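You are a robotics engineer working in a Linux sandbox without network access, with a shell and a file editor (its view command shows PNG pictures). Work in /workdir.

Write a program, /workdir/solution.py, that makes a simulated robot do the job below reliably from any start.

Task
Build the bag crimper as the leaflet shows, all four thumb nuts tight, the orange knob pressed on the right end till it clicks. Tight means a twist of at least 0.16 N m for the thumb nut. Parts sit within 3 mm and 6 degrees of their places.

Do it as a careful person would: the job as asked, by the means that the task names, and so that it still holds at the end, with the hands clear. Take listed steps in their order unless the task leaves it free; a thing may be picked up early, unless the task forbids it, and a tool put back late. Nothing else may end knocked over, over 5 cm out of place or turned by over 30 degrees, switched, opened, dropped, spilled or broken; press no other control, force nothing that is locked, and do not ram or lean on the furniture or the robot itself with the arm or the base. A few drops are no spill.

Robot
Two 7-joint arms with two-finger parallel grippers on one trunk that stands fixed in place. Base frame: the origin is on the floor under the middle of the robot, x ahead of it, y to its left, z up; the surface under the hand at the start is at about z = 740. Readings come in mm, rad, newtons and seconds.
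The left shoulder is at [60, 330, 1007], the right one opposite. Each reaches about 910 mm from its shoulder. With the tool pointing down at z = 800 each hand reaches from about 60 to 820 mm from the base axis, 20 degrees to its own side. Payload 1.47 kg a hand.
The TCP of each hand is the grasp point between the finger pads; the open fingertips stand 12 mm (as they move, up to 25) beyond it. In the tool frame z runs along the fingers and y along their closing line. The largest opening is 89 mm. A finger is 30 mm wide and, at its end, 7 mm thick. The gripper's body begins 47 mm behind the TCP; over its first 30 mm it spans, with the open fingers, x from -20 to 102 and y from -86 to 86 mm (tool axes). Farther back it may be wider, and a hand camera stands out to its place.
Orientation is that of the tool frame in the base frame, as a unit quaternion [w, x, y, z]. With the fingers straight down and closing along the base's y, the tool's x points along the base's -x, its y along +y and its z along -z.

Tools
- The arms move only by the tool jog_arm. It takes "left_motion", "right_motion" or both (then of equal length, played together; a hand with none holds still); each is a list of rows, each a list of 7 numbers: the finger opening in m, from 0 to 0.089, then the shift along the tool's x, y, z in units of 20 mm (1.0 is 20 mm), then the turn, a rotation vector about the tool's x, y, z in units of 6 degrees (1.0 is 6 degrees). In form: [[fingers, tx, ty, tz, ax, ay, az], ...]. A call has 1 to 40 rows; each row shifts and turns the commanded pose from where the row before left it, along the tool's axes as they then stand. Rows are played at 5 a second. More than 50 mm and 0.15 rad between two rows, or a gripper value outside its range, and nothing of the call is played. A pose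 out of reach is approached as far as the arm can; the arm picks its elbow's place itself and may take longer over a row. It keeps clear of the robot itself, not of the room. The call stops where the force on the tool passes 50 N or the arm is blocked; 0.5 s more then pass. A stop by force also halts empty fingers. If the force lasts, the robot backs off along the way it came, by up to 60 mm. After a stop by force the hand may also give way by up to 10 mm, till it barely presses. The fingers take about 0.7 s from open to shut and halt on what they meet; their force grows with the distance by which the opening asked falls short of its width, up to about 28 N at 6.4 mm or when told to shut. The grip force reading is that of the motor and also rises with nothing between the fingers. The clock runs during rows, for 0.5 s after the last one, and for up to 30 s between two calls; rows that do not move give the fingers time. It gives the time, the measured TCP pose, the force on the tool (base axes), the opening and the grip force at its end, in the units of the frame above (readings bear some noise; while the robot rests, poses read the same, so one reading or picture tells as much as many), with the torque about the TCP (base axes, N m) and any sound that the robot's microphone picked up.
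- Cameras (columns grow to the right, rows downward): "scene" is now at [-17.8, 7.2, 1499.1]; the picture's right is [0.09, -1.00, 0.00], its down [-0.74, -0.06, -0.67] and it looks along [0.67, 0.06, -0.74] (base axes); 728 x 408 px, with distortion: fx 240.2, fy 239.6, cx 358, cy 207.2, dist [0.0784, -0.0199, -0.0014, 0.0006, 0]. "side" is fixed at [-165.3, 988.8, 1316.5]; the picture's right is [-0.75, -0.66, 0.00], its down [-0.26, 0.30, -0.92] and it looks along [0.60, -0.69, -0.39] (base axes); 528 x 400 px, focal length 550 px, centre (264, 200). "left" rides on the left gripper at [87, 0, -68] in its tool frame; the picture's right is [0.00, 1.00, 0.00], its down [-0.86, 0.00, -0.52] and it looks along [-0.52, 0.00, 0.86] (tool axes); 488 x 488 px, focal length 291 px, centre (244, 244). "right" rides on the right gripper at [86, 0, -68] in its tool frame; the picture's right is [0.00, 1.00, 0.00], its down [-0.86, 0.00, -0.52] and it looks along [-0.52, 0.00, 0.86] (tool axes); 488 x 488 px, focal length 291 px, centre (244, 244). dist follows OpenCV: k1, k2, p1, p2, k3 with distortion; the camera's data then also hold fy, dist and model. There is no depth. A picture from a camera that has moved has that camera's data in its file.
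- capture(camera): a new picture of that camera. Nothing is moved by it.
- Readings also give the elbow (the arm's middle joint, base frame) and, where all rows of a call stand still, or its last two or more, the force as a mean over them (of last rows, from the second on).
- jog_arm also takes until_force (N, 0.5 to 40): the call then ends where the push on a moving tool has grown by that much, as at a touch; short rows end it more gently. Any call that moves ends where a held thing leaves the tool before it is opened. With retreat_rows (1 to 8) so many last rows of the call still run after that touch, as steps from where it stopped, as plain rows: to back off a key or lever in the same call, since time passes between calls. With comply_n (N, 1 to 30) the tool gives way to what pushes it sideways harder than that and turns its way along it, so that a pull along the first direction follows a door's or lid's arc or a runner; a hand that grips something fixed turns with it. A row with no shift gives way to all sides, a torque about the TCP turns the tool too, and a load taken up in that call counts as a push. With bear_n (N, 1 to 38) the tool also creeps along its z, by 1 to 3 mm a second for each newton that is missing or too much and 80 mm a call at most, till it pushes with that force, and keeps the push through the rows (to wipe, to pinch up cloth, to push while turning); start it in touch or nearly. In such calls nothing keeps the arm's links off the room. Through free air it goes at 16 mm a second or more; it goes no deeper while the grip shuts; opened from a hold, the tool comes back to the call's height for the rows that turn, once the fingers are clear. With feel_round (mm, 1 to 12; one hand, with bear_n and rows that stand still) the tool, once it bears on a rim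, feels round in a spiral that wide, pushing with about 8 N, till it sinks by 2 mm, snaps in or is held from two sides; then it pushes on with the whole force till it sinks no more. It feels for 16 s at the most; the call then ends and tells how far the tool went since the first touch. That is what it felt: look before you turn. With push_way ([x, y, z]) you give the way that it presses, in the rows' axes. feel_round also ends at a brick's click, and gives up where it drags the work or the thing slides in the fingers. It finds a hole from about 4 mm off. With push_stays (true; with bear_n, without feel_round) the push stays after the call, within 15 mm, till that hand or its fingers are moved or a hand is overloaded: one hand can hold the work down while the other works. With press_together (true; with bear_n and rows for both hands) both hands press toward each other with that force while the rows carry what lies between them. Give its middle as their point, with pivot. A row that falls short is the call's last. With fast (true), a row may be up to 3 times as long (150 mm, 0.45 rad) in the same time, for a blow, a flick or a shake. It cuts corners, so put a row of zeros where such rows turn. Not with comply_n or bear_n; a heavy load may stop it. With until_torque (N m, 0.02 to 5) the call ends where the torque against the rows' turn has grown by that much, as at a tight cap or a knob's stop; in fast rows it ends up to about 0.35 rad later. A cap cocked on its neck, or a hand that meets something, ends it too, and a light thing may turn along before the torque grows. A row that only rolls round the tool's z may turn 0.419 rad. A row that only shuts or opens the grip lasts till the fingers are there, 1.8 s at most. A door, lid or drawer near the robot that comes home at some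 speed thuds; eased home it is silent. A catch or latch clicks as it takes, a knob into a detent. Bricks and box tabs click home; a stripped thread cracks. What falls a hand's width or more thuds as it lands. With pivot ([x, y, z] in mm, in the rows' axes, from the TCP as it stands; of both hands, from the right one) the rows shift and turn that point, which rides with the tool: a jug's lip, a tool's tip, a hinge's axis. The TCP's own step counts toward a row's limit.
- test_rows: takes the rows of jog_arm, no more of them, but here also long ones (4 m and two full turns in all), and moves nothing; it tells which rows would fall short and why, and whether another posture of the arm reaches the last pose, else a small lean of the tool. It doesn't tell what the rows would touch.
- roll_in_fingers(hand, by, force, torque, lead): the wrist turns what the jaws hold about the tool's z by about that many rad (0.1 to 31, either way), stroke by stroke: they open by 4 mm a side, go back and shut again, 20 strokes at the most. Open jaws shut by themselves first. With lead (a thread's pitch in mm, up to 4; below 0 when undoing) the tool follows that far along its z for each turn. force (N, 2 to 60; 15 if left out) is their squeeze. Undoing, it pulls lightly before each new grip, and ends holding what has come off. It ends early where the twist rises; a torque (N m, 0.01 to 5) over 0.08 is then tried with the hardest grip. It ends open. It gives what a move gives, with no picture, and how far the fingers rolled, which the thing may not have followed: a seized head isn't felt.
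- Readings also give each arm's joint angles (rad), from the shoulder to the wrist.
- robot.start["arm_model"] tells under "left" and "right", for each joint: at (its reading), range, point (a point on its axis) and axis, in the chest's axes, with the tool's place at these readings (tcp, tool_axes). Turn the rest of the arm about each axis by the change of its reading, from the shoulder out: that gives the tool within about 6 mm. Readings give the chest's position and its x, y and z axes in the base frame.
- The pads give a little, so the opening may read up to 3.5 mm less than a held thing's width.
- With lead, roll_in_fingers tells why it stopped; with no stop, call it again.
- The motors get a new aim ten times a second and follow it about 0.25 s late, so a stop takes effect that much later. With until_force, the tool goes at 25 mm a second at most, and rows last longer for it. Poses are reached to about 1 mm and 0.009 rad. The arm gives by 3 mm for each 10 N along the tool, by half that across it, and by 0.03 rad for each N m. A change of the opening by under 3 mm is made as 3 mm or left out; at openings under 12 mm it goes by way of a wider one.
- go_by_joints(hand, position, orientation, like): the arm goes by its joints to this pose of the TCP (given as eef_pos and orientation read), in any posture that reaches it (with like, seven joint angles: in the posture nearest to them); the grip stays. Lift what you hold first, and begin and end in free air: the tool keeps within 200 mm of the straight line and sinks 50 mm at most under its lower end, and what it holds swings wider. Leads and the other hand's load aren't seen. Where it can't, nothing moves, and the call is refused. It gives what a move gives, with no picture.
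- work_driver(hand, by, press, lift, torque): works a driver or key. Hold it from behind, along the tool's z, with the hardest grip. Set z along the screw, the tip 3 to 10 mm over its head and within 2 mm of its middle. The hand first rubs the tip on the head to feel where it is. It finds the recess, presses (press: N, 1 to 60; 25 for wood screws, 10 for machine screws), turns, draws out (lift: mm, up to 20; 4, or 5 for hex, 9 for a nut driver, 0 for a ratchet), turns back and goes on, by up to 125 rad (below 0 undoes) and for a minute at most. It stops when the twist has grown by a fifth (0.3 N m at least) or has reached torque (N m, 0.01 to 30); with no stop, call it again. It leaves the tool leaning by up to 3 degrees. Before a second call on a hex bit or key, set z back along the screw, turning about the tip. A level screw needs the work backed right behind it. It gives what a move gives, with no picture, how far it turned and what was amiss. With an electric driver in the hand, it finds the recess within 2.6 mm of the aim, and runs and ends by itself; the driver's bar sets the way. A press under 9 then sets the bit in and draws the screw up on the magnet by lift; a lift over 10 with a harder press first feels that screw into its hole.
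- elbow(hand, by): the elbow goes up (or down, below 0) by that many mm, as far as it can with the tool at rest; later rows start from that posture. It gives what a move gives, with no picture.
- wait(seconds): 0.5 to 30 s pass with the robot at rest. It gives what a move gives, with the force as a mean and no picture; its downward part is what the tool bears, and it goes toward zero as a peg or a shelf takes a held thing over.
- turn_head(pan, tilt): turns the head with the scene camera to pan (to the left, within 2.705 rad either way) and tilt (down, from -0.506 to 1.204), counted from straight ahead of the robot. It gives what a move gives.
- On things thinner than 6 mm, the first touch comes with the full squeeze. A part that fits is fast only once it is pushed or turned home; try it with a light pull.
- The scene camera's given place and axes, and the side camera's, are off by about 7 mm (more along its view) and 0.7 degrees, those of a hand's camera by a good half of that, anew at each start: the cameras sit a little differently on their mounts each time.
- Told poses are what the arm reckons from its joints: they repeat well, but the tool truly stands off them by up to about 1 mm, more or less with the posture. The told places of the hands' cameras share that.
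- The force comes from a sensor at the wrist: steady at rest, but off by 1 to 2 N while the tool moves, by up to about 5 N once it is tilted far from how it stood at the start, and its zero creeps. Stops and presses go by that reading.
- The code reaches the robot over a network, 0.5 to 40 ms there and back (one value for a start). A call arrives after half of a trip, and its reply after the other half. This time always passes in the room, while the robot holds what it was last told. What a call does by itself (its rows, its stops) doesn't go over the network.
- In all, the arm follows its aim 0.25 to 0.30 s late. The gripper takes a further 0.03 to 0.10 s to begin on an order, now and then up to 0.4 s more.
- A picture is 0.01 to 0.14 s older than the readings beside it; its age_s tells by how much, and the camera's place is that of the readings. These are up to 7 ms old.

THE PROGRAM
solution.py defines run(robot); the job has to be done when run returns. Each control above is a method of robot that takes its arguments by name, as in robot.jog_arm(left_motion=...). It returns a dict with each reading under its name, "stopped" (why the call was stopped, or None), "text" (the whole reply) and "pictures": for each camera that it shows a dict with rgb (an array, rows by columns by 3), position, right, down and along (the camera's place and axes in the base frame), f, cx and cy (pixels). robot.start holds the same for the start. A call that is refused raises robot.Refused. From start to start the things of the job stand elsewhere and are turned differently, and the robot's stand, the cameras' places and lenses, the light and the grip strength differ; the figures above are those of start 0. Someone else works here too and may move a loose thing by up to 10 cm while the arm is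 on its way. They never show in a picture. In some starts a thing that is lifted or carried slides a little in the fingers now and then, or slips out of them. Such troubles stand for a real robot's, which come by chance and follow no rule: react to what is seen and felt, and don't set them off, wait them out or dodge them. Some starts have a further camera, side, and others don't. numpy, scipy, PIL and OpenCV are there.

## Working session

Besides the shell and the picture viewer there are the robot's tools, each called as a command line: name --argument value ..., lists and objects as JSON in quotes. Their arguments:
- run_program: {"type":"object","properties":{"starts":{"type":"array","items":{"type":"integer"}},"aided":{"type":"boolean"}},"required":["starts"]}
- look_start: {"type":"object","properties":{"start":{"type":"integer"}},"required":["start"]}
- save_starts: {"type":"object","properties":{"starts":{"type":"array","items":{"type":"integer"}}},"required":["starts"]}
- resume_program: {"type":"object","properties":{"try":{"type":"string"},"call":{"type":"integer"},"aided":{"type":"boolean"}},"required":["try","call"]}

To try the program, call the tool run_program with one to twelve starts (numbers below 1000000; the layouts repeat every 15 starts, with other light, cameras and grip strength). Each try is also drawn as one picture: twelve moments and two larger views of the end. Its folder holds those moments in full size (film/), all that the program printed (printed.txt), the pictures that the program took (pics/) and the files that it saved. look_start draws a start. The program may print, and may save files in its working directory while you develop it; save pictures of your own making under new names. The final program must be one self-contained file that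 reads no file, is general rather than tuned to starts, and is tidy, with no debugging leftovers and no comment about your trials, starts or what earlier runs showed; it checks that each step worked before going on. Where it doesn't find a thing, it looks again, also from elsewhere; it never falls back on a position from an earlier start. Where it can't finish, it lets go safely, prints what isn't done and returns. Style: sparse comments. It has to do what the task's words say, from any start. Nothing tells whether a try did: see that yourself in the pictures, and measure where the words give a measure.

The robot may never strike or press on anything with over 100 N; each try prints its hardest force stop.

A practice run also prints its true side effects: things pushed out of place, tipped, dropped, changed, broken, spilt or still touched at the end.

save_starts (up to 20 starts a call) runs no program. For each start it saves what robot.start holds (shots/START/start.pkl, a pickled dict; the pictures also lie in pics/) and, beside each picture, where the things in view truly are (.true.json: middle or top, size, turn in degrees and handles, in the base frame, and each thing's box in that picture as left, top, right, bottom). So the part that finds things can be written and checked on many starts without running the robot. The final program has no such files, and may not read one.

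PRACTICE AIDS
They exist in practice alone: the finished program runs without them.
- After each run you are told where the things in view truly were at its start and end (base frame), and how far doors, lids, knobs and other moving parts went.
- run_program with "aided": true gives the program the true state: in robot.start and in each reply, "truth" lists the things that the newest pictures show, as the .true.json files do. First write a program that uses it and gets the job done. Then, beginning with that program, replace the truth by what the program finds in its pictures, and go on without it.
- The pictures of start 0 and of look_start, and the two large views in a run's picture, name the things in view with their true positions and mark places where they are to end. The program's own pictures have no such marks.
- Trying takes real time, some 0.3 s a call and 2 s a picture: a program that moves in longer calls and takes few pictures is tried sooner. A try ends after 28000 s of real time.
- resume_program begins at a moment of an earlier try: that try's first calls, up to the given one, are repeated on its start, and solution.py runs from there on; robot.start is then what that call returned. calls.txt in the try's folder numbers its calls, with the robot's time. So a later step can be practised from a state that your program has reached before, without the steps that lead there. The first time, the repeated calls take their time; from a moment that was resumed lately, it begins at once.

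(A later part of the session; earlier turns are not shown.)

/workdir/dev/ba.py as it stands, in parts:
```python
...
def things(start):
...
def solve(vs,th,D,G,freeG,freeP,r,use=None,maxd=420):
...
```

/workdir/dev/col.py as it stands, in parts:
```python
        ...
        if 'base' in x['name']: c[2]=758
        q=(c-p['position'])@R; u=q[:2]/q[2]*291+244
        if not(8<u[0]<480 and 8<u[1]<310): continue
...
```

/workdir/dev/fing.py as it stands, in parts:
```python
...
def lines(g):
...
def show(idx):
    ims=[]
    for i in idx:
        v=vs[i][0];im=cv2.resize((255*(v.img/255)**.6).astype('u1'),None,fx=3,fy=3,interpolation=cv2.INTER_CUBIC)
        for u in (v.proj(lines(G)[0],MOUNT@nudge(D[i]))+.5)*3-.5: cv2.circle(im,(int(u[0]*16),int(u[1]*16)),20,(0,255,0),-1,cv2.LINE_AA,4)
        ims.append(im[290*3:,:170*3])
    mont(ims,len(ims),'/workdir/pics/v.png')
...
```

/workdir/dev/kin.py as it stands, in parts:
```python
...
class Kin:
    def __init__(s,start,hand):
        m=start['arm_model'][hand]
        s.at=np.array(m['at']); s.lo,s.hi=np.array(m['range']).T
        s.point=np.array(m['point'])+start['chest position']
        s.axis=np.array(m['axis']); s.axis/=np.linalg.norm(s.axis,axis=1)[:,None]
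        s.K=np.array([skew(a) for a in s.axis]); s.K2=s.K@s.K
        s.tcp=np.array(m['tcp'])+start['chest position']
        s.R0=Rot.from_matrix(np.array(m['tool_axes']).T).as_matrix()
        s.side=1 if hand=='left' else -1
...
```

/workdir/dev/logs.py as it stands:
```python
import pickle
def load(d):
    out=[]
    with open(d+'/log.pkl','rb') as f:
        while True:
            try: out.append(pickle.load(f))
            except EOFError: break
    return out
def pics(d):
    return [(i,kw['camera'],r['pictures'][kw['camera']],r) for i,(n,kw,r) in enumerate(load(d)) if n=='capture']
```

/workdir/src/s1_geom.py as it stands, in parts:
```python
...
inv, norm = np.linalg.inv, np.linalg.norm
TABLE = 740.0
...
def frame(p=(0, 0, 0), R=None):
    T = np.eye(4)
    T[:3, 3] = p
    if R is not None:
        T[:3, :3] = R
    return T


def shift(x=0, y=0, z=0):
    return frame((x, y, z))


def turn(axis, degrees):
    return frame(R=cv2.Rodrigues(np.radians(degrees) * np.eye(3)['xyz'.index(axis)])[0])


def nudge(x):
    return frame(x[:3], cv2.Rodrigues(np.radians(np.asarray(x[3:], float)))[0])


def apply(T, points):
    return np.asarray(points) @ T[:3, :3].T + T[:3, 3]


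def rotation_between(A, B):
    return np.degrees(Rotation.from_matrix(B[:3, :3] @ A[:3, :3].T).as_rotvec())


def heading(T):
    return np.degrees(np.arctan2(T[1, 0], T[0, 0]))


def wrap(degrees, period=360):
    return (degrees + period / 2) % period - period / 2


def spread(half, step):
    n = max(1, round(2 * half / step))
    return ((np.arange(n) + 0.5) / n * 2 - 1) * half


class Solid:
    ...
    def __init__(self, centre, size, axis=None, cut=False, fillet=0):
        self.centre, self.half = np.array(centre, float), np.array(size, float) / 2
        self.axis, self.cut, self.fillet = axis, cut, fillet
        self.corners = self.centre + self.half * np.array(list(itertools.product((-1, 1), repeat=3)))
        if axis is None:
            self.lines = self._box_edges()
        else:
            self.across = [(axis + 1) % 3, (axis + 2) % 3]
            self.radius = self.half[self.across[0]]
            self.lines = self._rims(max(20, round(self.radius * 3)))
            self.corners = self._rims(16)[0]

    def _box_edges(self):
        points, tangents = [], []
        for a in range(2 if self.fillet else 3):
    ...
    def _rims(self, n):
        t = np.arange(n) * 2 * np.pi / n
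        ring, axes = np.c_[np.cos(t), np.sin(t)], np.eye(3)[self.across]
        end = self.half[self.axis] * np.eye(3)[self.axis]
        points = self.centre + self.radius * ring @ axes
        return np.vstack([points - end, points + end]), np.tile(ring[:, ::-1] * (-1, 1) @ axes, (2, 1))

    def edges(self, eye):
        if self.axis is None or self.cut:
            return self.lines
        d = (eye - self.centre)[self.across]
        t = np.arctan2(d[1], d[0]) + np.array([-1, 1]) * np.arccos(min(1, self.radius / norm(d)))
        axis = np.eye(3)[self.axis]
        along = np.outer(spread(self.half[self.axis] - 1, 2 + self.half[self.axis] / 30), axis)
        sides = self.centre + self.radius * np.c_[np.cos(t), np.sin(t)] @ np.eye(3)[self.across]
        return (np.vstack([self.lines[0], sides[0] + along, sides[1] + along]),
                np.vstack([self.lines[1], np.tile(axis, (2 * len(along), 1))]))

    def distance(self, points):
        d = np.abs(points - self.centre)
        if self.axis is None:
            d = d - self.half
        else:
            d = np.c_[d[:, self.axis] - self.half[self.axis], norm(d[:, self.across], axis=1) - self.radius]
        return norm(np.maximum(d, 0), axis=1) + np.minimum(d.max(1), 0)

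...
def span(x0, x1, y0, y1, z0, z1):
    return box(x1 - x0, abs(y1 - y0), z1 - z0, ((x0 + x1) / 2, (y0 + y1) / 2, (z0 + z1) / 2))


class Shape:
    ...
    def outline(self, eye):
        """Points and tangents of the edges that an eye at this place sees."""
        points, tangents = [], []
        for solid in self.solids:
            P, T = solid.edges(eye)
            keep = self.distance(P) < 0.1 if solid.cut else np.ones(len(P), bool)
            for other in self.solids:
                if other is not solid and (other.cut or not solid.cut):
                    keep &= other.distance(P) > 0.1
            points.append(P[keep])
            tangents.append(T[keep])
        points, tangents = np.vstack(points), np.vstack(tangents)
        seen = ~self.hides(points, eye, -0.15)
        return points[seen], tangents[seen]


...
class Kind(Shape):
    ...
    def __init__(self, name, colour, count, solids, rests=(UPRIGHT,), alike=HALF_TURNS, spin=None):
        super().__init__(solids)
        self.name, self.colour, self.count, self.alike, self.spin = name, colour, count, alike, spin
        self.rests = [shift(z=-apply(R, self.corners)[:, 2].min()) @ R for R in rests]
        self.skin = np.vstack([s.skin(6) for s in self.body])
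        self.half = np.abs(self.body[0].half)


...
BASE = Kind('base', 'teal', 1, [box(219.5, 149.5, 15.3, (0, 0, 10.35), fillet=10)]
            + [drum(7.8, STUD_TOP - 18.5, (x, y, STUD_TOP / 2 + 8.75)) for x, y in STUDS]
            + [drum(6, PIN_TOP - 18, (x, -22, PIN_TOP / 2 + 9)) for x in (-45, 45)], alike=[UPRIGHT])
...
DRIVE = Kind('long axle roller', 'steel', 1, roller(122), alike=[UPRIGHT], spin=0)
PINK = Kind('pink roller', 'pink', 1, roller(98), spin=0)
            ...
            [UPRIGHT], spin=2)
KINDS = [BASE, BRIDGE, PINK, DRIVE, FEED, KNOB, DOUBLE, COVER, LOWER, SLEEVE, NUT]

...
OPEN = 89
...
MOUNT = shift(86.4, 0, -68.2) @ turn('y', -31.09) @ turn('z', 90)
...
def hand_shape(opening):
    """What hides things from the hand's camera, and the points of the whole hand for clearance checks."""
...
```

```bash
cd /workdir && python - <<'EOF'
import re
s=open('src/s1_geom.py').read()
s=s.replace("""            self.corners = self._rims(16)[0]
""","""            self.corners = self._rims(16)[0]
            if cut:
                self.lines = self._with_sides(np.arange(4) * np.pi / 2)
""")
a=s.index("    def edges(self, eye):"); b=s.index("    def distance(self, points):\n        d = np.abs")
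s=s[:a]+'''    def _with_sides(self, angles):
        axis = np.eye(3)[self.axis]
        along = np.outer(spread(self.half[self.axis] - 1, 2 + self.half[self.axis] / 30), axis)
        sides = self.centre + self.radius * np.c_[np.cos(angles), np.sin(angles)] @ np.eye(3)[self.across]
        return (np.vstack([self.lines[0], *(sides[:, None] + along)]),
                np.vstack([self.lines[1], np.tile(axis, (len(angles) * len(along), 1))]))

    def edges(self, eye):
        if self.axis is None or self.cut:
            return self.lines
        d = (eye - self.centre)[self.across]
        return self._with_sides(np.arctan2(d[1], d[0]) + np.array([-1, 1]) * np.arccos(min(1, self.radius / norm(d))))

'''+s[b:]
s=s.replace("keep = self.distance(P) < 0.1 if solid.cut","keep = np.abs(self.distance(P)) < 0.1 if solid.cut")
s=s.replace("""KINDS = [BASE""","""for kind in (DRIVE, PINK):
    kind.rests.insert(0, shift(z=24))
KINDS = [BASE""")
s=s.replace("""        self.half = np.abs(self.body[0].half)
""","""        self.half = self.body[0].half

    def headings(self, rest, step):
        \"\"\"The turns about the vertical that give different poses of a part lying this way.\"\"\"
        if self.spin is not None and abs(rest[2, self.spin]) > 0.9:
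            return [0]
        halved = any(np.allclose(turn('z', 180) @ rest, rest @ A, atol=0.01) for A in self.alike)
        return np.arange(0, 180 if halved else 360, step)


class Thing:
    def __init__(self, kind, pose):
        self.kind, self.pose = kind, pose

    @property
    def at(self):
        return self.pose[:3, 3]

    def distance(self, points):
        return self.kind.distance(apply(inv(self.pose), points))

    def hides(self, points, eye, margin):
        back = inv(self.pose)
        return self.kind.hides(apply(back, points), apply(back, eye), margin)
""")
open('src/s1_geom.py','w').write(s)
EOF
cat > src/s2_vision.py <<'EOF'


# ---------------------------------------------------------------- seeing

HUES = {'teal': (175, 22, 0.28), 'blue': (221, 20, 0.3), 'pink': (343, 13, 0.3), 'red': (5, 9, 0.5),
        'orange': (23, 9, 0.7), 'wood': (30, 6, 0.38), 'gold': (41, 8, 0.6)}
ON_TABLE = (30, 30, 1.5, 0.3, 0.3, 20)


class View:
    """A picture of a hand's camera. `hiders` are the things that ride with that hand."""

    def __init__(self, picture, opening, mount):
        self.image = picture['rgb'].astype(np.float32)
        self.f, self.centre = picture['f'], np.array([picture['cx'], picture['cy']]) - 0.5
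        axes = Rotation.from_matrix(np.c_[picture['right'], picture['down'], picture['along']]).as_matrix()
        self.tool = frame(picture['position'], axes) @ inv(MOUNT)
        self.hiders = [Thing(hand_shape(opening)[0], self.tool)]
        self.place(self.tool @ mount)
        self.masks, self.slope_maps = None, {}

    def place(self, pose):
        self.pose, self.back, self.eye = pose, inv(pose), pose[:3, 3]

    def project(self, points):
        P = apply(self.back, points)
        return P[..., :2] / np.maximum(P[..., 2:], 1) * self.f + self.centre

    def on_level(self, pixels, z):
        rays = np.c_[(np.atleast_2d(pixels) - self.centre) / self.f, np.ones(len(np.atleast_2d(pixels)))]
        rays = rays @ self.pose[:3, :3].T
        return self.eye + rays * (z - self.eye[2]) / np.minimum(rays[:, 2:], -1e-3)

    def sees(self, points, others=()):
        seen = (np.abs(self.project(points) - self.centre) < self.centre - 6).all(1)
        for thing in (*self.hiders, *others):
            ways = points[seen] - self.eye
            if (norm(np.cross(ways, thing.at - self.eye), axis=1) < (thing.kind.reach + 3) * norm(ways, axis=1)).any():
                seen[seen] = ~thing.hides(points[seen], self.eye, 2.5 if thing is self.hiders[0] else 1)
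        return seen

    def outline(self, shape, pose, others=()):
        """The visible edge points of a shape, their pixels, and the edges' normals in the picture."""
        points, tangents = shape.outline(apply(inv(pose), self.eye))
        points, tangents = apply(pose, points), tangents @ pose[:3, :3].T
        seen = self.sees(points, others)
        points, pixels = points[seen], self.project(points[seen])
        along = self.project(points + 0.1 * tangents[seen]) - pixels
        return points, pixels, along[:, ::-1] * (1, -1) / (norm(along, axis=1)[:, None] + 1e-9)

    def search(self, pixels, normals, radius):
        """How far along each normal the likeliest edge lies, and its contrast."""
        steps = np.arange(-radius - 1.5, radius + 1.6, 0.5)
        grid = (pixels[:, None, None] + steps[:, None, None] * normals[:, None, None]
                + np.array([[-1], [0], [1]]) * (normals[:, ::-1] * (1, -1))[:, None, None])
        grid = grid.reshape(len(pixels), -1, 2).astype(np.float32)
        c = cv2.remap(self.image, grid, None, cv2.INTER_CUBIC).reshape(len(pixels), -1, 3, 3).mean(2)
        slope = norm(c[:, 4:] + c[:, 3:-1] - c[:, :-4] - c[:, 1:-3], axis=2) / 3
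        steps, inner = steps[3:-3], slope[:, 1:-1]
        merit = ((inner >= slope[:, :-2]) & (inner > slope[:, 2:])) * np.sqrt(inner) * np.exp(-0.8 * (steps / radius) ** 2)
        best = merit.argmax(1)
        a, b, c = (slope[np.arange(len(pixels)), best + i] for i in range(3))
        found = merit.max(1) > 0
        return steps[best] + found * 0.25 * (a - c) / np.minimum(a - 2 * b + c, -1e-6), found * b

    def mask(self, colour):
        if self.masks is None:
            pixels = self.image[::4, ::4].reshape(-1, 3)
            table = np.median(pixels[pixels.sum(1) >= np.percentile(pixels.sum(1), 65)], 0)
            smooth = cv2.GaussianBlur(self.image, (0, 0), 0.8) / table * np.float32([1, 0.92, 0.8])
            h, s, v = cv2.split(cv2.cvtColor(smooth.astype(np.float32), cv2.COLOR_RGB2HSV))
            masks = {name: (np.abs(wrap(h - hue)) < width) & (s > least) & (v > 0.2)
                     for name, (hue, width, least) in HUES.items()}
            masks['black'] = (v < 0.42) & (s < 0.36)
            rough = cv2.morphologyEx(v, cv2.MORPH_GRADIENT, np.ones((5, 5))) > 0.14
            clear = cv2.dilate(np.uint8(s > 0.42), np.ones((7, 7))) == 0
            masks['steel'] = (s < 0.42) & (cv2.morphologyEx(np.uint8(rough & clear), cv2.MORPH_CLOSE, np.ones((15, 15))) > 0)
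            free = np.ones(v.shape, np.uint8)
            for solid in self.hiders[0].kind.solids:
                corners = self.project(apply(self.hiders[0].pose, solid.corners)).clip(-9999, 9999)
                cv2.fillConvexPoly(free, cv2.convexHull(np.int32(corners)), 0)
            self.masks = {name: np.float32(m) * cv2.erode(free, np.ones((13, 13))) for name, m in masks.items()}
        return self.masks[colour]

    def slopes(self, level):
        """Edge strength in eight directions, on the picture shrunk `level` times."""
        if level not in self.slope_maps:
            small = cv2.resize(self.image, None, fx=1 / level, fy=1 / level, interpolation=cv2.INTER_AREA)
            gx, gy = (cv2.Sobel(small, -1, *d) / 8 for d in ((1, 0), (0, 1)))
            whole = np.sqrt((gx ** 2 + gy ** 2).sum(2)) + 1e-3
            maps = [(norm(gx * np.cos(a) + gy * np.sin(a), axis=2) / whole) ** 4 * whole / (whole + 8)
                    for a in np.arange(8, dtype=np.float32) * np.float32(np.pi / 8)]
            self.slope_maps[level] = np.array([cv2.GaussianBlur(m, (0, 0), 0.9) for m in maps])
        return self.slope_maps[level]

    def coloured(self, kind, pose, others=()):
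        """For each visible bit of a part at this pose, whether the picture has the part's colour there."""
        points = apply(pose, kind.skin * 0.95)
        x, y = np.int32(np.round(self.project(points[self.sees(points, others)]))).T
        return self.mask(kind.colour)[y, x]


def fit(shape, pose, views, sigma, radii=(4, 2.5, 1.5, 1.5), others=(), axes=None):
    """Moves a pose till the shape's edges lie on those in the pictures; `sigma` is its freedom along `axes`.

    Gives the pose, the share of the edge points that were found, and their number."""
    axes = frame(pose[:3, 3]) if axes is None else axes
    local, x, prior = inv(axes) @ pose, np.zeros(6), np.diag(1 / np.square(sigma))
    for radius in radii:
        rows, moved = [], axes @ shift(*x[:3])
        for view in views:
            points, pixels, normals = view.outline(shape, pose, others)
            if len(points):
                offsets, contrast = view.search(pixels, normals, radius)
                pull = np.c_[normals * view.f, -(normals * (pixels - view.centre)).sum(1)]
                pull = pull / apply(view.back, points)[:, 2:] @ view.back[:3, :3] @ axes[:3, :3]
                rows.append(np.c_[pull, np.radians(np.cross(apply(inv(moved), points), pull)), offsets, contrast])
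        if not rows:
            return pose, 0, 0
        rows = np.vstack(rows)
        J, offsets, weights, step = rows[:, :6], rows[:, 6], np.clip((rows[:, 7] - 3) / 20, 0, 1), np.zeros(6)
        for width in np.geomspace(radius, max(0.4, radius / 4), 6):
            W = J.T * weights / (1 + ((offsets - J @ step) / width) ** 2) ** 2
            step = np.linalg.solve(W @ J + prior, W @ offsets - prior @ x)
        x += step
        pose = axes @ nudge(x) @ local
    found = (np.abs(offsets - J @ step) < 0.9) & (rows[:, 7] > 4)
    return pose, found.mean(), len(found)


class FingerEdges:
    """The sharp edges of the open fingers, and the way from each into the finger."""
    LINES = [((-11, 44.35, 11), (11, 44.35, 11), (0, 0, -1)), ((-14.4, 44.35, 8), (-14.4, 44.35, -21), (1, 0, 0)),
             ((15.6, 47.3, 10.25), (15.6, 50.3, 10.25), (0, 0, -1)), ((15.6, 51.43, 10), (15.6, 51.43, 0), (0, -1, 0)),
             ((9.6, 56.81, -1), (9.6, 56.92, -17), (0, -1, 0)), ((-11.4, 47.3, -30.43), (-11.4, 50.3, -30.43), (0, 0, 1))]

    def __init__(self):
        rows = [np.array([p, np.subtract(b, a) / norm(np.subtract(b, a)), inward]) * (1, side, 1)
                for a, b, inward in self.LINES for side in (-1, 1)
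                for p in np.linspace(a, b, 3 + int(norm(np.subtract(b, a)) / 2))]
        self.points, self.tangents, self.inward = np.swapaxes(rows, 0, 1)

    def outline(self, eye):
        return self.points, self.tangents


def calibrate(pictures):
    """Where a hand's camera truly sits, from pictures that show its open fingers."""
    edges, views = FingerEdges(), [View(p, OPEN, MOUNT) for p in pictures]
    shifts = np.array(list(itertools.product(range(-9, 10), range(-9, 10), range(-18, 19)))) @ MOUNT[:3, :3].T
    for view in views:
        view.place(MOUNT)
        view.hiders = []
    light = cv2.GaussianBlur(np.log(np.max([v.image.mean(2) for v in views], 0) + 20), (0, 0), 1)
    outer, inner = (cv2.remap(light, np.float32(views[0].project(edges.points + side * edges.inward + shifts[:, None])),
                              None, cv2.INTER_LINEAR, borderMode=cv2.BORDER_REPLICATE) for side in (-1.2, 1.2))
    pose = frame(shifts[(outer - inner).clip(-1, 0.7).sum(1).argmax()])
    pose = fit(edges, pose, views, (9, 9, 9, 0.1, 0.1, 0.1), (4, 3, 2, 1.5, 1.5), axes=pose @ MOUNT)[0]
    return inv(pose) @ MOUNT


def guesses(kind, view, pixel, rests, floor):
    """The best rough poses of a part lying near this pixel."""
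    size = kind.reach * view.f / norm(view.on_level(pixel, floor)[0] - view.eye)
    level = max(1, round(size / 36))
    window = int(size / level * 0.45) + 4
    colour = cv2.resize(view.mask(kind.colour), None, fx=1 / level, fy=1 / level, interpolation=cv2.INTER_AREA)
    maps = np.concatenate([view.slopes(level), colour[None] * (0.1 if kind.colour == 'steel' else 0.3)])
    patches = np.lib.stride_tricks.sliding_window_view(
        np.pad(maps, ((0, 0), (window, window), (window, window))), (2 * window + 1,) * 2, (1, 2))
    skin, found = kind.skin[::len(kind.skin) // 50 + 1], []
    for rest in rests:
        z, ranked = floor + rest[2, 3], []
        spot = frame((*view.on_level(pixel, z)[0, :2], floor))
        for yaw in kind.headings(rest, 8):
            pose = spot @ turn('z', yaw) @ rest
            _, pixels, normals = view.outline(kind, pose)
            if len(pixels) < 25:
                continue
            every = len(pixels) // 150 + 1
            bins = np.int32(np.round(np.arctan2(normals[:, 1], normals[:, 0]) * 8 / np.pi)) % 8
            score = 0
            for layer, at in ((bins[::every], pixels[::every]), (8, view.project(apply(pose, skin)))):
                x, y = np.int32((at + 0.5) / level).clip(0, len(colour) - 1).T
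                score = score + patches[layer, y, x].mean(0)
            best = np.array(np.unravel_index(score.argmax(), score.shape))[::-1] - window
            ranked.append((score.max(), frame(view.on_level(pixel + best * level, z)[0], pose[:3, :3])))
        found += sorted(ranked, key=lambda r: -r[0])[:3]
    return [pose for _, pose in found], level


def merit(kind, pose, share, count, views, others):
    """How well a fitted pose agrees with the pictures: under 0 it is no such part."""
    colour = np.concatenate([view.coloured(kind, pose, others) for view in views])
    if count < 25 or len(colour) < 0.3 * len(kind.skin) or colour.mean() < 0.5:
        return -1
    return share - 0.5


def detect(kind, view, others, rests=None, floor=TABLE):
    """All parts of a kind that lie in a picture apart from the known `others`, with their merits."""
    scale = view.f / (view.eye[2] - floor)
    blur = cv2.GaussianBlur(view.mask(kind.colour), (0, 0), min(kind.reach, 60) * scale * 0.4)
    peaks = (blur == cv2.dilate(blur, np.ones((15, 15)))) & (blur > 0.2)
    found = []
    for y, x in sorted(np.argwhere(peaks), key=lambda p: -blur[tuple(p)]):
        pixel = np.array([x, y], float)
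        spot = view.on_level(pixel, floor + 10)
        if norm(spot[0] - view.eye) > 650 or not view.sees(spot, [*others, *(t for _, t in found)])[0]:
            continue
        poses, level = guesses(kind, view, pixel, rests or kind.rests, floor)
        fits = [fit(kind, pose, [view], ON_TABLE, (2.5 * level + 1, 1.5 * level + 1, 2, 1.5), others) for pose in poses]
        ranked = [(merit(kind, *f, [view], others), Thing(kind, f[0])) for f in fits]
        best = max(ranked, key=lambda r: r[0], default=(-1, None))
        if best[0] > 0:
            found.append(best)
    return found
EOF
cat > dev/tv.py <<'EOF'
import sys,time; sys.path[:0]=['dev']
exec(open('src/s1_geom.py').read()+open('src/s2_vision.py').read())
from logs import *; from mont import mont
np.set_printoptions(precision=2,suppress=True,linewidth=150)
def draw(v,things,k=1,col=(0,255,0),im=None):
    im=cv2.resize(np.uint8(v.image),None,fx=k,fy=k,interpolation=cv2.INTER_CUBIC) if im is None else im
    for t in things:
        for u in v.outline(t.kind,t.pose,[o for o in things if o is not t])[1]:
            x,y=np.int32(np.round((u+.5)*k-.5)); im[y,x]=col
    return im
def views_of(d):
    P=pics(d); M={h:calibrate([p for i,c,p,r in P if c==h][:6]) for h in('left','right')}
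    return [View(p,89,M[c]) for i,c,p,r in P],M
EOF
cat > dev/tv1.py <<'EOF'
exec(open('dev/tv.py').read())
for s in(7,14):
    t=time.time(); V,M=views_of(f'runs/006_start{s}'); print('cal',time.time()-t)
    for h in M: D=inv(MOUNT)@M[h]; print(h,D[:3,3],rotation_between(np.eye(4),D))
    ims=[]
    for v in V:
        T=[];out=[]
        t=time.time()
        for k in KINDS:
            for m,th in detect(k,v,T,k.rests[:1]): T.append(th); out.append(f'{k.name[:6]}({th.at[0]:.0f},{th.at[1]:.0f},{th.at[2]:.0f}|{heading(th.pose):.0f}){m+.5:.2f}')
        print(round(time.time()-t,1),*out)
EOF
python dev/tv1.py
```

```text
cal 0.48783063888549805
left [-0.59  0.31 -8.68] [-0.01 -0.07 -0.12]
right [ 2.15 -2.44 -3.04] [ 0.02 -0.07 -0.17]
1.2 double(649,406,754|27)0.98 bearin(520,111,748|163)0.95 spring(362,166,750|-0)0.97 spring(760,176,750|0)0.99 spring(495,276,750|-0)0.99 thumb (592,203,750|0)0.99 thumb (658,241,750|0)0.91 thumb (721,289,750|0)0.84 thumb (757,401,750|0)0.88 thumb (660,104,751|-0)0.67 thumb (491,126,750|0)0.65 thumb (195,311,751|0)0.64 thumb (195,311,751|0)0.59 thumb (195,311,751|-0)0.61 thumb (195,286,751|-0)0.60
2.8 base(515,-126,741|1)0.96 long a(704,-117,764|-135)0.55 long a(650,245,763|34)0.51 double(597,17,755|75)0.98 double(649,407,754|27)0.93 bearin(686,74,749|137)0.99 bearin(520,113,749|164)0.97 lower (519,32,754|107)0.98 spring(494,276,750|0)0.97 spring(758,178,750|-0)0.97 spring(362,167,750|0)0.99 thumb (800,-42,751|0)0.62 thumb (801,-51,751|0)0.64 thumb (799,-97,751|0)0.67 thumb (791,-95,750|-0)0.62 thumb (800,-42,751|0)0.62 thumb (800,-42,751|0)0.62 thumb (800,-41,751|0)0.62 thumb (800,-41,751|-0)0.58 thumb (754,401,751|0)0.85 thumb (793,31,751|-0)0.57
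2.2 long a(893,-155,765|-23)0.52 long a(533,-1,764|109)0.68 bearin(520,113,748|164)0.83 bearin(685,74,748|137)1.00 lower (685,-150,754|47)0.94 spring(841,83,750|-0)0.99 spring(757,177,750|0)1.00 thumb (879,-125,751|-0)0.51 thumb (859,-113,750|-0)0.62 thumb (791,-44,751|0)0.75 thumb (796,-52,751|-0)0.74 thumb (805,-124,751|0)0.61 thumb (894,-51,751|0)0.57 thumb (719,290,750|0)0.94 thumb (657,242,751|0)0.99 thumb (924,-66,751|0)0.66 thumb (849,1,751|-0)0.53 thumb (755,401,751|0)0.94 thumb (591,204,750|0)0.91 thumb (772,17,751|0)0.56 thumb (685,101,751|-0)0.52 thumb (595,4,750|0)0.56 thumb (624,-114,751|-0)0.51 thumb (578,-127,751|-0)0.52
1.2 double(648,407,755|27)0.98 spring(841,82,750|0)0.93 spring(495,276,750|-0)0.99 spring(758,177,750|-0)0.99 thumb (657,242,750|-0)0.95 thumb (755,402,751|0)0.90 thumb (719,290,751|-0)0.95 thumb (546,117,751|-0)0.69
15.2 bridge(776,-499,746|31)1.00 pink r(648,-348,763|27)0.67 long a(603,-288,764|24)0.53 feed b(694,-806,762|138)0.70 feed b(694,-806,762|138)0.70 feed b(694,-806,762|138)0.70 feed b(694,-806,762|138)0.70 feed b(694,-806,762|138)0.70 feed b(694,-806,762|138)0.70 feed b(694,-806,762|138)0.70 feed b(694,-806,762|138)0.70 feed b(694,-806,762|138)0.70 feed b(694,-806,762|138)0.70 feed b(694,-806,762|138)0.70 feed b(694,-806,762|138)0.70 feed b(694,-806,762|138)0.70 feed b(694,-806,762|138)0.70 feed b(694,-806,762|138)0.70 feed b(694,-806,762|138)0.70 feed b(694,-806,762|138)0.70 feed b(694,-806,762|138)0.70 feed b(694,-806,762|138)0.70 feed b(694,-806,762|138)0.70 feed b(694,-806,762|138)0.70 feed b(694,-806,762|138)0.70 feed b(694,-806,762|138)0.70 feed b(694,-806,762|138)0.70 feed b(694,-806,762|138)0.70 feed b(694,-806,762|138)0.70 feed b(694,-806,762|138)0.70 feed b(694,-806,762|138)0.70 feed b(694,-806,762|138)0.70 feed b(694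,-806,762|138)0.70 feed b(694,-806,762|138)0.70 feed b(694,-806,762|138)0.70 feed b(694,-806,762|138)0.70 feed b(694,-806,762|138)0.70 feed b(694,-806,762|138)0.70 feed b(694,-806,762|138)0.70 feed b(694,-806,762|138)0.70 feed b(694,-806,762|138)0.70 feed b(694,-806,762|138)0.70 feed b(694,-806,762|138)0.70 feed b(694,-806,762|138)0.70 feed b(694,-806,762|138)0.70 feed b(694,-806,762|138)0.70 feed b(694,-806,762|138)0.70 feed b(694,-806,762|138)0.70 feed b(694,-806,762|138)0.70 feed b(694,-806,762|138)0.70 feed b(694,-806,762|138)0.70 feed b(694,-806,762|138)0.70 feed b(694,-806,762|138)0.70 feed b(694,-806,762|138)0.70 feed b(694,-806,762|138)0.70 feed b(694,-806,762|138)0.70 feed b(694,-806,762|138)0.70 feed b(694,-806,762|138)0.70 feed b(694,-806,762|138)0.70 feed b(694,-806,762|138)0.70 feed b(694,-806,762|138)0.70 feed b(694,-806,762|138)0.70 feed b(694,-806,762|138)0.70 feed b(694,-806,762|138)0.70 feed b(694,-806,762|138)0.70 feed b(694,-806,762|138)0.70 feed b(694,-806,762|138)0.70 feed b(694,-806,762|138)0.70 feed b(694,-806,762|138)0.70 feed b(694,-806,762|138)0.70 feed b(694,-806,762|138)0.70 feed b(694,-806,762|138)0.70 feed b(694,-806,762|138)0.70 feed b(694,-806,762|138)0.70 feed b(694,-806,762|138)0.70 feed b(694,-806,762|138)0.70 feed b(694,-806,762|138)0.70 feed b(694,-806,762|138)0.70 feed b(694,-806,762|138)0.70 feed b(694,-806,762|138)0.70 feed b(694,-806,762|138)0.70 feed b(694,-806,762|138)0.70 feed b(694,-806,762|138)0.70 feed b(694,-806,762|138)0.70 feed b(694,-806,762|138)0.70 feed b(694,-806,762|138)0.70 feed b(694,-806,762|138)0.69 feed b(694,-806,762|138)0.69 feed b(677,-791,762|138)0.73 feed b(683,-796,762|138)0.69 feed b(694,-806,762|138)0.70 feed b(694,-806,762|138)0.69 feed b(694,-806,762|138)0.70 feed b(694,-806,762|138)0.70 feed b(694,-806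,762|138)0.70 feed b(694,-806,762|138)0.70 feed b(677,-791,762|138)0.73 feed b(683,-796,762|138)0.69 feed b(689,-802,762|138)0.68 feed b(689,-802,762|138)0.68 feed b(694,-806,762|138)0.69 feed b(691,-803,762|138)0.67 feed b(694,-806,762|138)0.70 feed b(633,-796,762|106)0.54 feed b(584,-818,762|127)0.60 feed b(583,-816,762|127)0.69 feed b(437,-319,762|71)0.99 feed b(648,-319,762|16)0.65 knob(593,-450,751|-0)0.99 thumb (807,-283,751|0)0.68 thumb (807,-290,750|0)0.59 thumb (807,-290,751|0)0.62 thumb (794,-291,751|-0)0.54 thumb (807,-290,751|0)0.62 thumb (485,-203,750|0)0.52 thumb (580,-377,751|-0)0.60 thumb (771,-475,750|-0)0.60 thumb (681,-511,751|-0)0.58
4.7 base(512,-124,740|1)0.97 pink r(646,-340,763|21)0.94 long a(502,65,764|-74)0.58 long a(623,-282,764|-159)0.85 feed b(437,-319,761|71)0.95 knob(593,-448,751|-0)0.94 double(594,21,754|74)0.98 bearin(682,77,748|137)1.00 lower (682,-146,754|46)0.92 thumb (798,-15,750|-0)0.71 thumb (794,-32,751|-0)0.70 thumb (794,-32,751|-0)0.68 thumb (794,-32,751|0)0.70 thumb (806,-37,750|-0)0.66 thumb (803,-82,750|-0)0.62 thumb (810,-355,751|-0)0.65 thumb (787,-38,750|-0)0.66 thumb (787,-38,750|-0)0.66 thumb (803,-82,750|-0)0.62 thumb (787,-38,750|-0)0.66 thumb (787,-38,750|-0)0.66 thumb (803,-82,750|-0)0.62 thumb (791,-85,750|-0)0.58 thumb (668,-120,750|0)0.51 thumb (660,-128,750|-0)0.51 thumb (792,-263,750|0)0.51
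2.7 base(513,-124,740|1)0.91 pink r(647,-340,764|21)0.94 long a(781,-101,764|-89)0.62 long a(874,-45,764|-87)0.54 long a(851,-246,764|-88)0.58 long a(636,-272,764|-150)0.52 feed b(630,-295,762|177)0.59 lower (683,-146,754|46)0.97 spring(1022,-309,750|0)0.68 thumb (870,-360,751|0)0.75 thumb (869,-378,751|-0)0.64 thumb (852,-37,751|-0)0.73 thumb (1006,2,750|-0)0.63 thumb (779,-3,751|-0)0.75 thumb (961,-405,750|-0)0.65 thumb (969,-383,750|-0)0.51 thumb (797,-3,750|0)0.70 thumb (790,-263,750|-0)0.53 thumb (915,41,750|0)0.75 thumb (921,28,750|0)0.62 thumb (1009,-94,751|0)0.58
2.7 bridge(777,-499,746|31)1.00 pink r(646,-341,764|21)0.99 long a(802,-322,763|103)0.56 long a(624,-283,764|-159)1.00 feed b(632,-299,762|23)0.66 thumb (924,-243,750|-0)0.67 thumb (939,-260,751|0)0.64 thumb (913,-264,750|-0)0.64 thumb (919,-238,751|0)0.53 thumb (919,-238,751|0)0.53 thumb (919,-238,751|0)0.54 thumb (919,-238,751|0)0.54 thumb (919,-238,751|0)0.54 thumb (914,-250,750|-0)0.52 thumb (906,-280,750|0)0.59 thumb (891,-255,751|0)0.56 thumb (887,-273,751|-0)0.58 thumb (874,-234,750|-0)0.54 thumb (792,-329,751|0)0.52 thumb (693,-510,750|-0)0.56
cal 0.42765283584594727
left [-2.92  0.03  1.32] [-0.    0.01  0.07]
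right [ 1.39 -2.15  4.22] [ 0.02 -0.07 -0.11]
1.6 double(565,146,755|151)0.95 lower (627,382,755|173)0.54 thumb (447,223,750|-0)0.92 thumb (591,152,750|-0)0.61
4.5 double(765,-173,755|89)0.80 double(564,146,754|152)0.91 bearin(451,-149,748|166)0.97 spring(532,-162,750|-0)0.99 spring(489,-91,750|0)0.99 spring(656,-44,750|0)0.94 spring(597,65,750|-0)0.99 thumb (446,223,750|-0)0.86 thumb (673,48,750|0)0.96 thumb (796,-25,751|0)0.60 thumb (602,-84,750|-0)0.58 thumb (425,-137,751|0)0.51 thumb (475,-149,751|-0)0.64 thumb (438,-140,751|-0)0.64 thumb (531,-151,750|-0)0.64
2.0 base(652,-171,740|0)0.60 double(565,146,754|151)0.98 lower (797,92,754|101)0.95 spring(657,-46,750|0)1.00 spring(598,64,750|-0)0.99 thumb (879,-199,751|0)0.73 thumb (875,-200,750|0)0.68 thumb (872,-197,750|-0)0.53 thumb (854,-184,750|-0)0.57 thumb (823,-89,751|-0)0.74 thumb (829,-97,751|0)0.67 thumb (821,-102,750|0)0.67 thumb (816,-159,751|0)0.59 thumb (889,-179,751|-0)0.56 thumb (954,-182,751|0)0.66 thumb (448,222,751|-0)0.74 thumb (967,-156,750|-0)0.69 thumb (674,47,750|-0)0.93 thumb (852,264,750|0)0.83 thumb (818,162,750|-0)0.85
2.8 lower (797,91,755|101)0.92 thumb (853,266,751|-0)0.87 thumb (819,163,750|-0)0.92 thumb (453,227,750|-0)0.56
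3.4 base(655,-208,739|-89)0.91 bridge(707,-643,747|82)0.68 pink r(591,-480,762|19)0.92 long a(571,-421,763|-161)0.92 feed b(505,-269,762|96)0.89 feed b(591,-451,762|19)0.77 knob(573,-651,751|0)0.98 lower (413,-319,754|49)0.97 thumb (592,-393,751|-0)0.62 thumb (570,-402,751|-0)0.63 thumb (720,-314,750|-0)0.54
4.5 base(657,-206,739|-89)0.94 pink r(592,-479,764|19)0.98 long a(387,-341,764|-131)0.53 long a(561,-423,764|-161)0.75 feed b(506,-267,762|96)0.89 feed b(569,-422,762|23)0.71 double(763,-173,754|89)0.99 bearin(299,-88,748|29)0.99 bearin(449,-148,749|166)0.91 spring(594,63,750|-0)0.91 spring(653,-45,750|0)0.99 spring(487,-91,750|-0)0.97 spring(529,-162,750|-0)1.00 thumb (670,46,751|-0)0.97 thumb (794,-424,750|0)0.70 thumb (582,-206,751|-0)0.67 thumb (582,-232,750|0)0.65 thumb (328,-73,751|-0)0.67
3.4 base(657,-206,739|-89)0.96 long a(902,-163,764|-90)0.59 long a(867,-310,764|-90)0.70 long a(893,-398,764|64)0.61 long a(807,-156,764|-90)0.71 long a(908,-68,764|54)0.56 long a(587,-416,764|-161)0.51 feed b(506,-268,762|96)0.96 double(763,-173,754|89)0.99 spring(595,64,750|-0)0.96 spring(654,-45,750|0)1.00 spring(487,-91,750|-0)1.00 spring(529,-162,750|-0)1.00 thumb (934,-298,751|0)0.58 thumb (934,-298,750|0)0.58 thumb (934,-298,750|0)0.58 thumb (934,-298,751|0)0.58 thumb (927,-451,750|0)0.59 thumb (927,-451,750|0)0.57 thumb (917,-452,750|0)0.53 thumb (920,-278,751|-0)0.60 thumb (954,-455,750|-0)0.81 thumb (807,-349,751|0)0.53 thumb (671,47,751|0)0.92 thumb (965,-46,751|0)0.70 thumb (860,-130,750|-0)0.70 thumb (675,-462,750|-0)0.65 thumb (998,-145,750|-0)0.51
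2.9 bridge(710,-640,745|82)0.52 pink r(593,-483,764|16)0.68 long a(875,-305,763|-80)0.55 long a(550,-430,763|18)0.66 long a(805,-370,764|88)0.57 thumb (926,-197,751|-0)0.56 thumb (929,-317,750|-0)0.67 thumb (929,-317,750|-0)0.68 thumb (929,-317,750|-0)0.67 thumb (929,-317,750|-0)0.67 thumb (926,-326,751|-0)0.58 thumb (920,-344,750|-0)0.65 thumb (913,-222,750|0)0.63
```

```bash
cd /workdir && cat > dev/tv2.py <<'EOF'
exec(open('dev/tv.py').read())
def tall_points(views):
    sift=cv2.SIFT_create(); F=[sift.detectAndCompute(cv2.cvtColor(np.uint8(v.image),cv2.COLOR_RGB2GRAY),None) for v in views]
    out=[]
    for (a,(ka,da)),(b,(kb,db)) in itertools.combinations(zip(views,F),2):
        m=[x for x,y in cv2.BFMatcher().knnMatch(da,db,2) if x.distance<0.85*y.distance]
        ua=np.array([ka[x.queryIdx].pt for x in m]);ub=np.array([kb[x.trainIdx].pt for x in m])
        X=cv2.triangulatePoints(a.back[:3],b.back[:3],((ua-a.centre)/a.f).T,((ub-b.centre)/b.f).T); X=(X[:3]/X[3]).T
        ok=(norm(a.project(X)-ua,axis=1)<2.5)&(norm(b.project(X)-ub,axis=1)<2.5)&(X[:,2]>TABLE+20)&(norm(X-a.eye,axis=1)>100)&(norm(X-a.eye,axis=1)<900)
        print(ok.sum(),end=' ')
        out.append(X[ok])
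    return np.vstack(out)
for s in(7,14):
    V,M=views_of(f'runs/006_start{s}'); t=time.time();X=tall_points(V);print(len(X),time.time()-t)
    best=None;rng=np.random.default_rng(0)
    for i in range(500):
        a,b,c=X[rng.choice(len(X),3,replace=False)];n=np.cross(b-a,c-a);n/=norm(n)+1e-9
        I=np.abs((X-a)@n)<5
        if abs(n[2])<.6 and(best is None or I.sum()>best.sum()):best=I
    Y=X[best];c=Y.mean(0);n=np.linalg.svd(Y-c)[2][2];print(best.sum(),n,c,Y.min(0),Y.max(0),np.degrees(np.arcsin(n[2])))
EOF
python dev/tv2.py
```

```text
1 0 1 0 1 0 0 0 0 0 9 0 0 6 0 0 7 0 0 0 0 0 2 0 1 8 0 18 54 0.3466529846191406
54 [-0.04 -0.01  1.  ] [ 715.16 -126.34  801.27] [ 277.62 -573.72  760.09] [962.34 275.56 900.92] 87.43664398092591
3 1 4 0 0 0 0 1 0 0 3 0 0 5 0 1 3 0 0 0 0 0 2 1 1 2 0 12 39 0.2844069004058838
39 [0.09 0.09 0.99] [ 682.99 -111.59  802.81] [ 312.41 -448.3   760.25] [900.63 257.36 902.83] 82.85525614472748
```

```bash
cd /workdir && python - <<'EOF'
s=open('src/s2_vision.py').read()
s=s.replace("ON_TABLE = (30, 30, 1.5, 0.3, 0.3, 20)","ON_TABLE = (30, 30, 0.05, 0.02, 0.02, 20)")
a=s.index("            free = np.ones(v.shape"); b=s.index("    def slopes(")
s=s[:a]+'''            free = 1 - self.cover(self.hiders, 13)
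            self.masks = {name: np.float32(m) * free for name, m in masks.items()}
        return self.masks[colour]

    def cover(self, things, grow):
        covered = np.zeros(self.image.shape[:2], np.uint8)
        for thing in things:
            for solid in thing.kind.body:
                corners = self.project(apply(thing.pose, solid.corners)).clip(-9999, 9999)
                cv2.fillConvexPoly(covered, cv2.convexHull(np.int32(corners)), 1)
        return cv2.dilate(covered, np.ones((grow, grow)))

'''+s[b:]
s=s.replace("window = int(size / level * 0.45) + 4","window = int(size / level * 0.85) + 4")
a=s.index("def merit(")
s=s[:a]+'''def judge(kind, pose, view, others, sigma=ON_TABLE, radii=(5, 3, 2, 1.5), axes=None):
    """Fits a part to one picture. Gives its merit, which is 0 for no such part and 1 at best, and its pose."""
    pose, share, count = fit(kind, pose, [view], sigma, radii, others, axes)
    colour = view.coloured(kind, pose, others)
    plausible = count >= 25 and len(colour) > 0.2 * len(kind.skin) and colour.mean() > 0.5
    return share * plausible, pose


def detect(kind, view, known, rests, floor=TABLE):
    """The parts of a kind that lie in a picture besides the known things."""
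    sigma = min(kind.reach, 50) * 0.45 * view.f / (view.eye[2] - floor)
    mask, found = view.mask(kind.colour) * (1 - view.cover(known, 9)), []
    for _ in range(14):
        _, peak, _, pixel = cv2.minMaxLoc(cv2.GaussianBlur(mask, (0, 0), sigma))
        if peak < 0.25:
            break
        cv2.circle(mask, pixel, int(2.2 * sigma), 0, -1)
        if norm(view.on_level(pixel, floor)[0] - view.eye) > 600:
            continue
        poses, level = guesses(kind, view, np.array(pixel), rests, floor)
        merit, pose = max((judge(kind, pose, view, known + found, radii=(2.5 * level + 1, 1.5 * level + 1, 2, 1.5))
                           for pose in poses), key=lambda r: r[0], default=(0, None))
        if merit > SURE and min((t.distance(pose[None, :3, 3])[0] for t in known + found), default=9) > 3:
            found.append(Thing(kind, pose))
            mask *= 1 - view.cover(found, 9)
            print('   found', kind.name, pose[:3, 3].round(), round(heading(pose)), pose[2, :3].round(), round(merit, 2))  #DEV
    return found


def find_leaflet(a, b):
    """A block round the upright sheet that two pictures from nearby places show."""
    (keys_a, marks_a), (keys_b, marks_b) = (cv2.SIFT_create().detectAndCompute(np.uint8(v.image), None) for v in (a, b))
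    pairs = [m for m, n in cv2.BFMatcher().knnMatch(marks_a, marks_b, 2) if m.distance < 0.85 * n.distance]
    pa, pb = np.array([keys_a[m.queryIdx].pt for m in pairs]), np.array([keys_b[m.trainIdx].pt for m in pairs])
    points = cv2.triangulatePoints(a.back[:3], b.back[:3], ((pa - a.centre) / a.f).T, ((pb - b.centre) / b.f).T)
    points = (points[:3] / points[3]).T
    points = points[(norm(a.project(points) - pa, axis=1) < 1.5) & (points[:, 2] > TABLE + 25)
                    & (norm(points - a.eye, axis=1) < 800)]
    best, random = [], np.random.default_rng(0)
    for _ in range(300 if len(points) > 30 else 0):
        p, q, r = random.choice(points, 3, replace=False)
        normal = np.cross(q - p, r - p)
        if abs(normal[2]) < 0.6 * norm(normal):
            best = max(best, points[np.abs((points - p) @ normal) < 5 * norm(normal)], key=len)
    if len(best) < 30:
        return None
    normal = np.linalg.svd(best - best.mean(0))[2][2]
    normal *= np.sign(normal @ (best[0] - a.eye))
    across = np.cross((0, 0, 1), normal) / norm(normal[:2])
    pose = frame(best.mean(0), np.c_[normal, across, np.cross(normal, across)])
    side = np.sort(apply(inv(pose), best)[:, 1])
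    foot = (TABLE - pose[2, 3]) / pose[2, 2]
    print('leaflet', len(best), len(points), pose[:3, 3].round(), normal.round(2), side[[0, 1, -2, -1]].round(), apply(inv(pose), best)[:, 2].max() - foot)  #DEV
    return Thing(Shape([span(-4, 200, side[1] - 35, side[-2] + 35, foot - 5, foot + 400)]), pose)
'''
s=s.replace("ON_TABLE = (","SURE = 0.8\nON_TABLE = (",1)
open('src/s2_vision.py','w').write(s)
import pickle,numpy as np
st=pickle.load(open('shots/0/start.pkl','rb'))
print(st['arm_model']['left']['range'], st['arm_model']['left']['at'])
import sys; sys.path[:0]=['dev']
from logs import *
for d in('runs/005_start9',):
    print(open(d+'/printed.txt').read()[-2500:]); print(open(d+'/calls.txt').read()[-600:])
EOF
```

```text
[[-3.05433, 3.05433], [-2.02458, 2.05949], [-3.05433, 3.05433], [-0.05236, 3.15905], [-3.05433, 3.05433], [-1.65806, 3.10669], [-3.05433, 3.05433]] [1.31842, -0.61453, -0.75154, 2.11953, -0.40579, 1.50343, -2.44643]
go left [ 400  350 1000] err [-0.4  0.2 -0.5] [0.   0.23 0.11] dq 0.01 None dt 3.6
go right [ 660. -122.  935.] err [0.3 0.4 0.3] [-0.17  0.15  0.11] dq 0.02 None dt 5.5
[0.2, 0, 0] [-0.01  0.1  -0.1 ] [-0.4  -0.14 -0.4 ]
[0.2, 0, 0] [ 1.39  0.19 -0.2 ] [ 0.69  0.01 -0.3 ]
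[0.2, 0, 0] [ 1.27  0.28 -0.2 ] [ 0.5  -0.02 -0.3 ]
[-0.6, 0, 0] [ 1.27  0.28 -0.2 ] [ 0.6 -0.  -0.3]
[0, 0.3, 0] [ 1.27  0.28 -0.2 ] [ 0.5  -0.02 -0.3 ]
[0, 0.3, 0] [ 1.29  0.18 -0.2 ] [ 0.6 -0.  -0.3]
[0, -0.6, 0] [ 1.27  0.28 -0.2 ] [ 0.5  -0.02 -0.3 ]
[0, 0, 0] [ 1.27  0.28 -0.2 ] [ 0.6 -0.  -0.3]
[0, 0, 30] [ 0.4   0.06 29.9 ] [-0.51 -0.76 29.5 ]
[0, 0, -30] [ 0.61  0.69 -0.2 ] [-0.41 -0.04 -0.2 ]
move right [ 659.6 -122.1  845. ] err [0.4 0.1 0.7] [-0.16 -0.01  0.11] F [0.4, 0.5, -0.4] open 88.8 None t 18.8
move right [ 660.  -122.   845.7] err [-0.3  0.   0.2] [0. 0. 0.] F [-1.9, -0.4, 3.0] open 64.0 None t 21.3
28.0
move right [ 637.6 -122.1  845. ] err [ 5.1 -5.1  0.5] [ 0.21 -0.64 -1.35] F [8.6, -3.5, 0.0] open 64.0 None t 22.5
[-0.19, -0.15, -0.43]
move right [ 615.6 -122.1  845. ] err [-2.1 -1.5 -0.1] [-0.02  0.32  1.08] F [5.4, -5.6, 0.7] open 62.4 None t 23.8
[-0.33, -0.14, 0.24]
move right [ 593.6 -122.1  845. ] err [-6.8  1.1 -3.6] [-0.21  0.64  0.03] F [-5.9, -5.1, 1.0] open 8.0 stopped in row 3 (right hand): the held thing left the tool; the commanded pose is now the measured one t 25.5
[-0.04, -0.21, 0.04]
move right [ 593.6 -122.1  851. ] err [-0.6  1.5 -5.4] [-0.13  0.72  0.51] F [-1.9, -2.7, -7.9] open 8.0 None t 27.2
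[-0.08, -0.05, 0.06]
move right [ 593.6 -122.1  845. ] err [0.4 1.4 1. ] [ 0.33 -0.14  0.03] F [-1.9, -2.1, -8.1] open 8.0 None t 28.0
move right [ 541.  -126.7  845. ] err [2.3 3.2 6.3] [ 0.42 -0.68 -0.33] F [1.0, 3.0, -11.1] open 8.0 None t 29.9
[0.13, -0.11, -0.02]
move right [ 543.3 -123.5  851.3] err [-2.4  2.6  0.4] [-0.42  0.02  0.41] F [-6.2, 3.4, 1.4] open 87.6 None t 31.3
move right [ 541.  -126.7  945. ] err [ 2.1 -4.1 -1.5] [-0.02  0.26 -0.16] F [0.1, 0.1, -0.2] open 88.8 None t 32.5

go_by_joints
2 9.1 s go_by_joints
3 9.1 s capture
4 9.8 s jog_arm
5 9.8 s capture
6 10.6 s jog_arm
7 10.6 s capture
8 11.3 s jog_arm
9 11.4 s capture
10 12.1 s jog_arm
11 12.1 s capture
12 12.9 s jog_arm
13 12.9 s capture
14 13.6 s jog_arm
15 13.6 s capture
16 14.4 s jog_arm
17 14.4 s capture
18 15.2 s jog_arm
19 15.2 s capture
20 16.7 s jog_arm
21 16.7 s capture
22 17.5 s jog_arm
23 17.5 s capture
24 18.8 s jog_arm
25 21.3 s jog_arm
26 21.3 s capture
27 22.5 s jog_arm
28 23.8 s jog_arm
29 25.5 s jog_arm
30 27.2 s jog_arm
31 28.0 s jog_arm
32 29.9 s jog_arm
33 31.3 s jog_arm
34 32.5 s jog_arm
```

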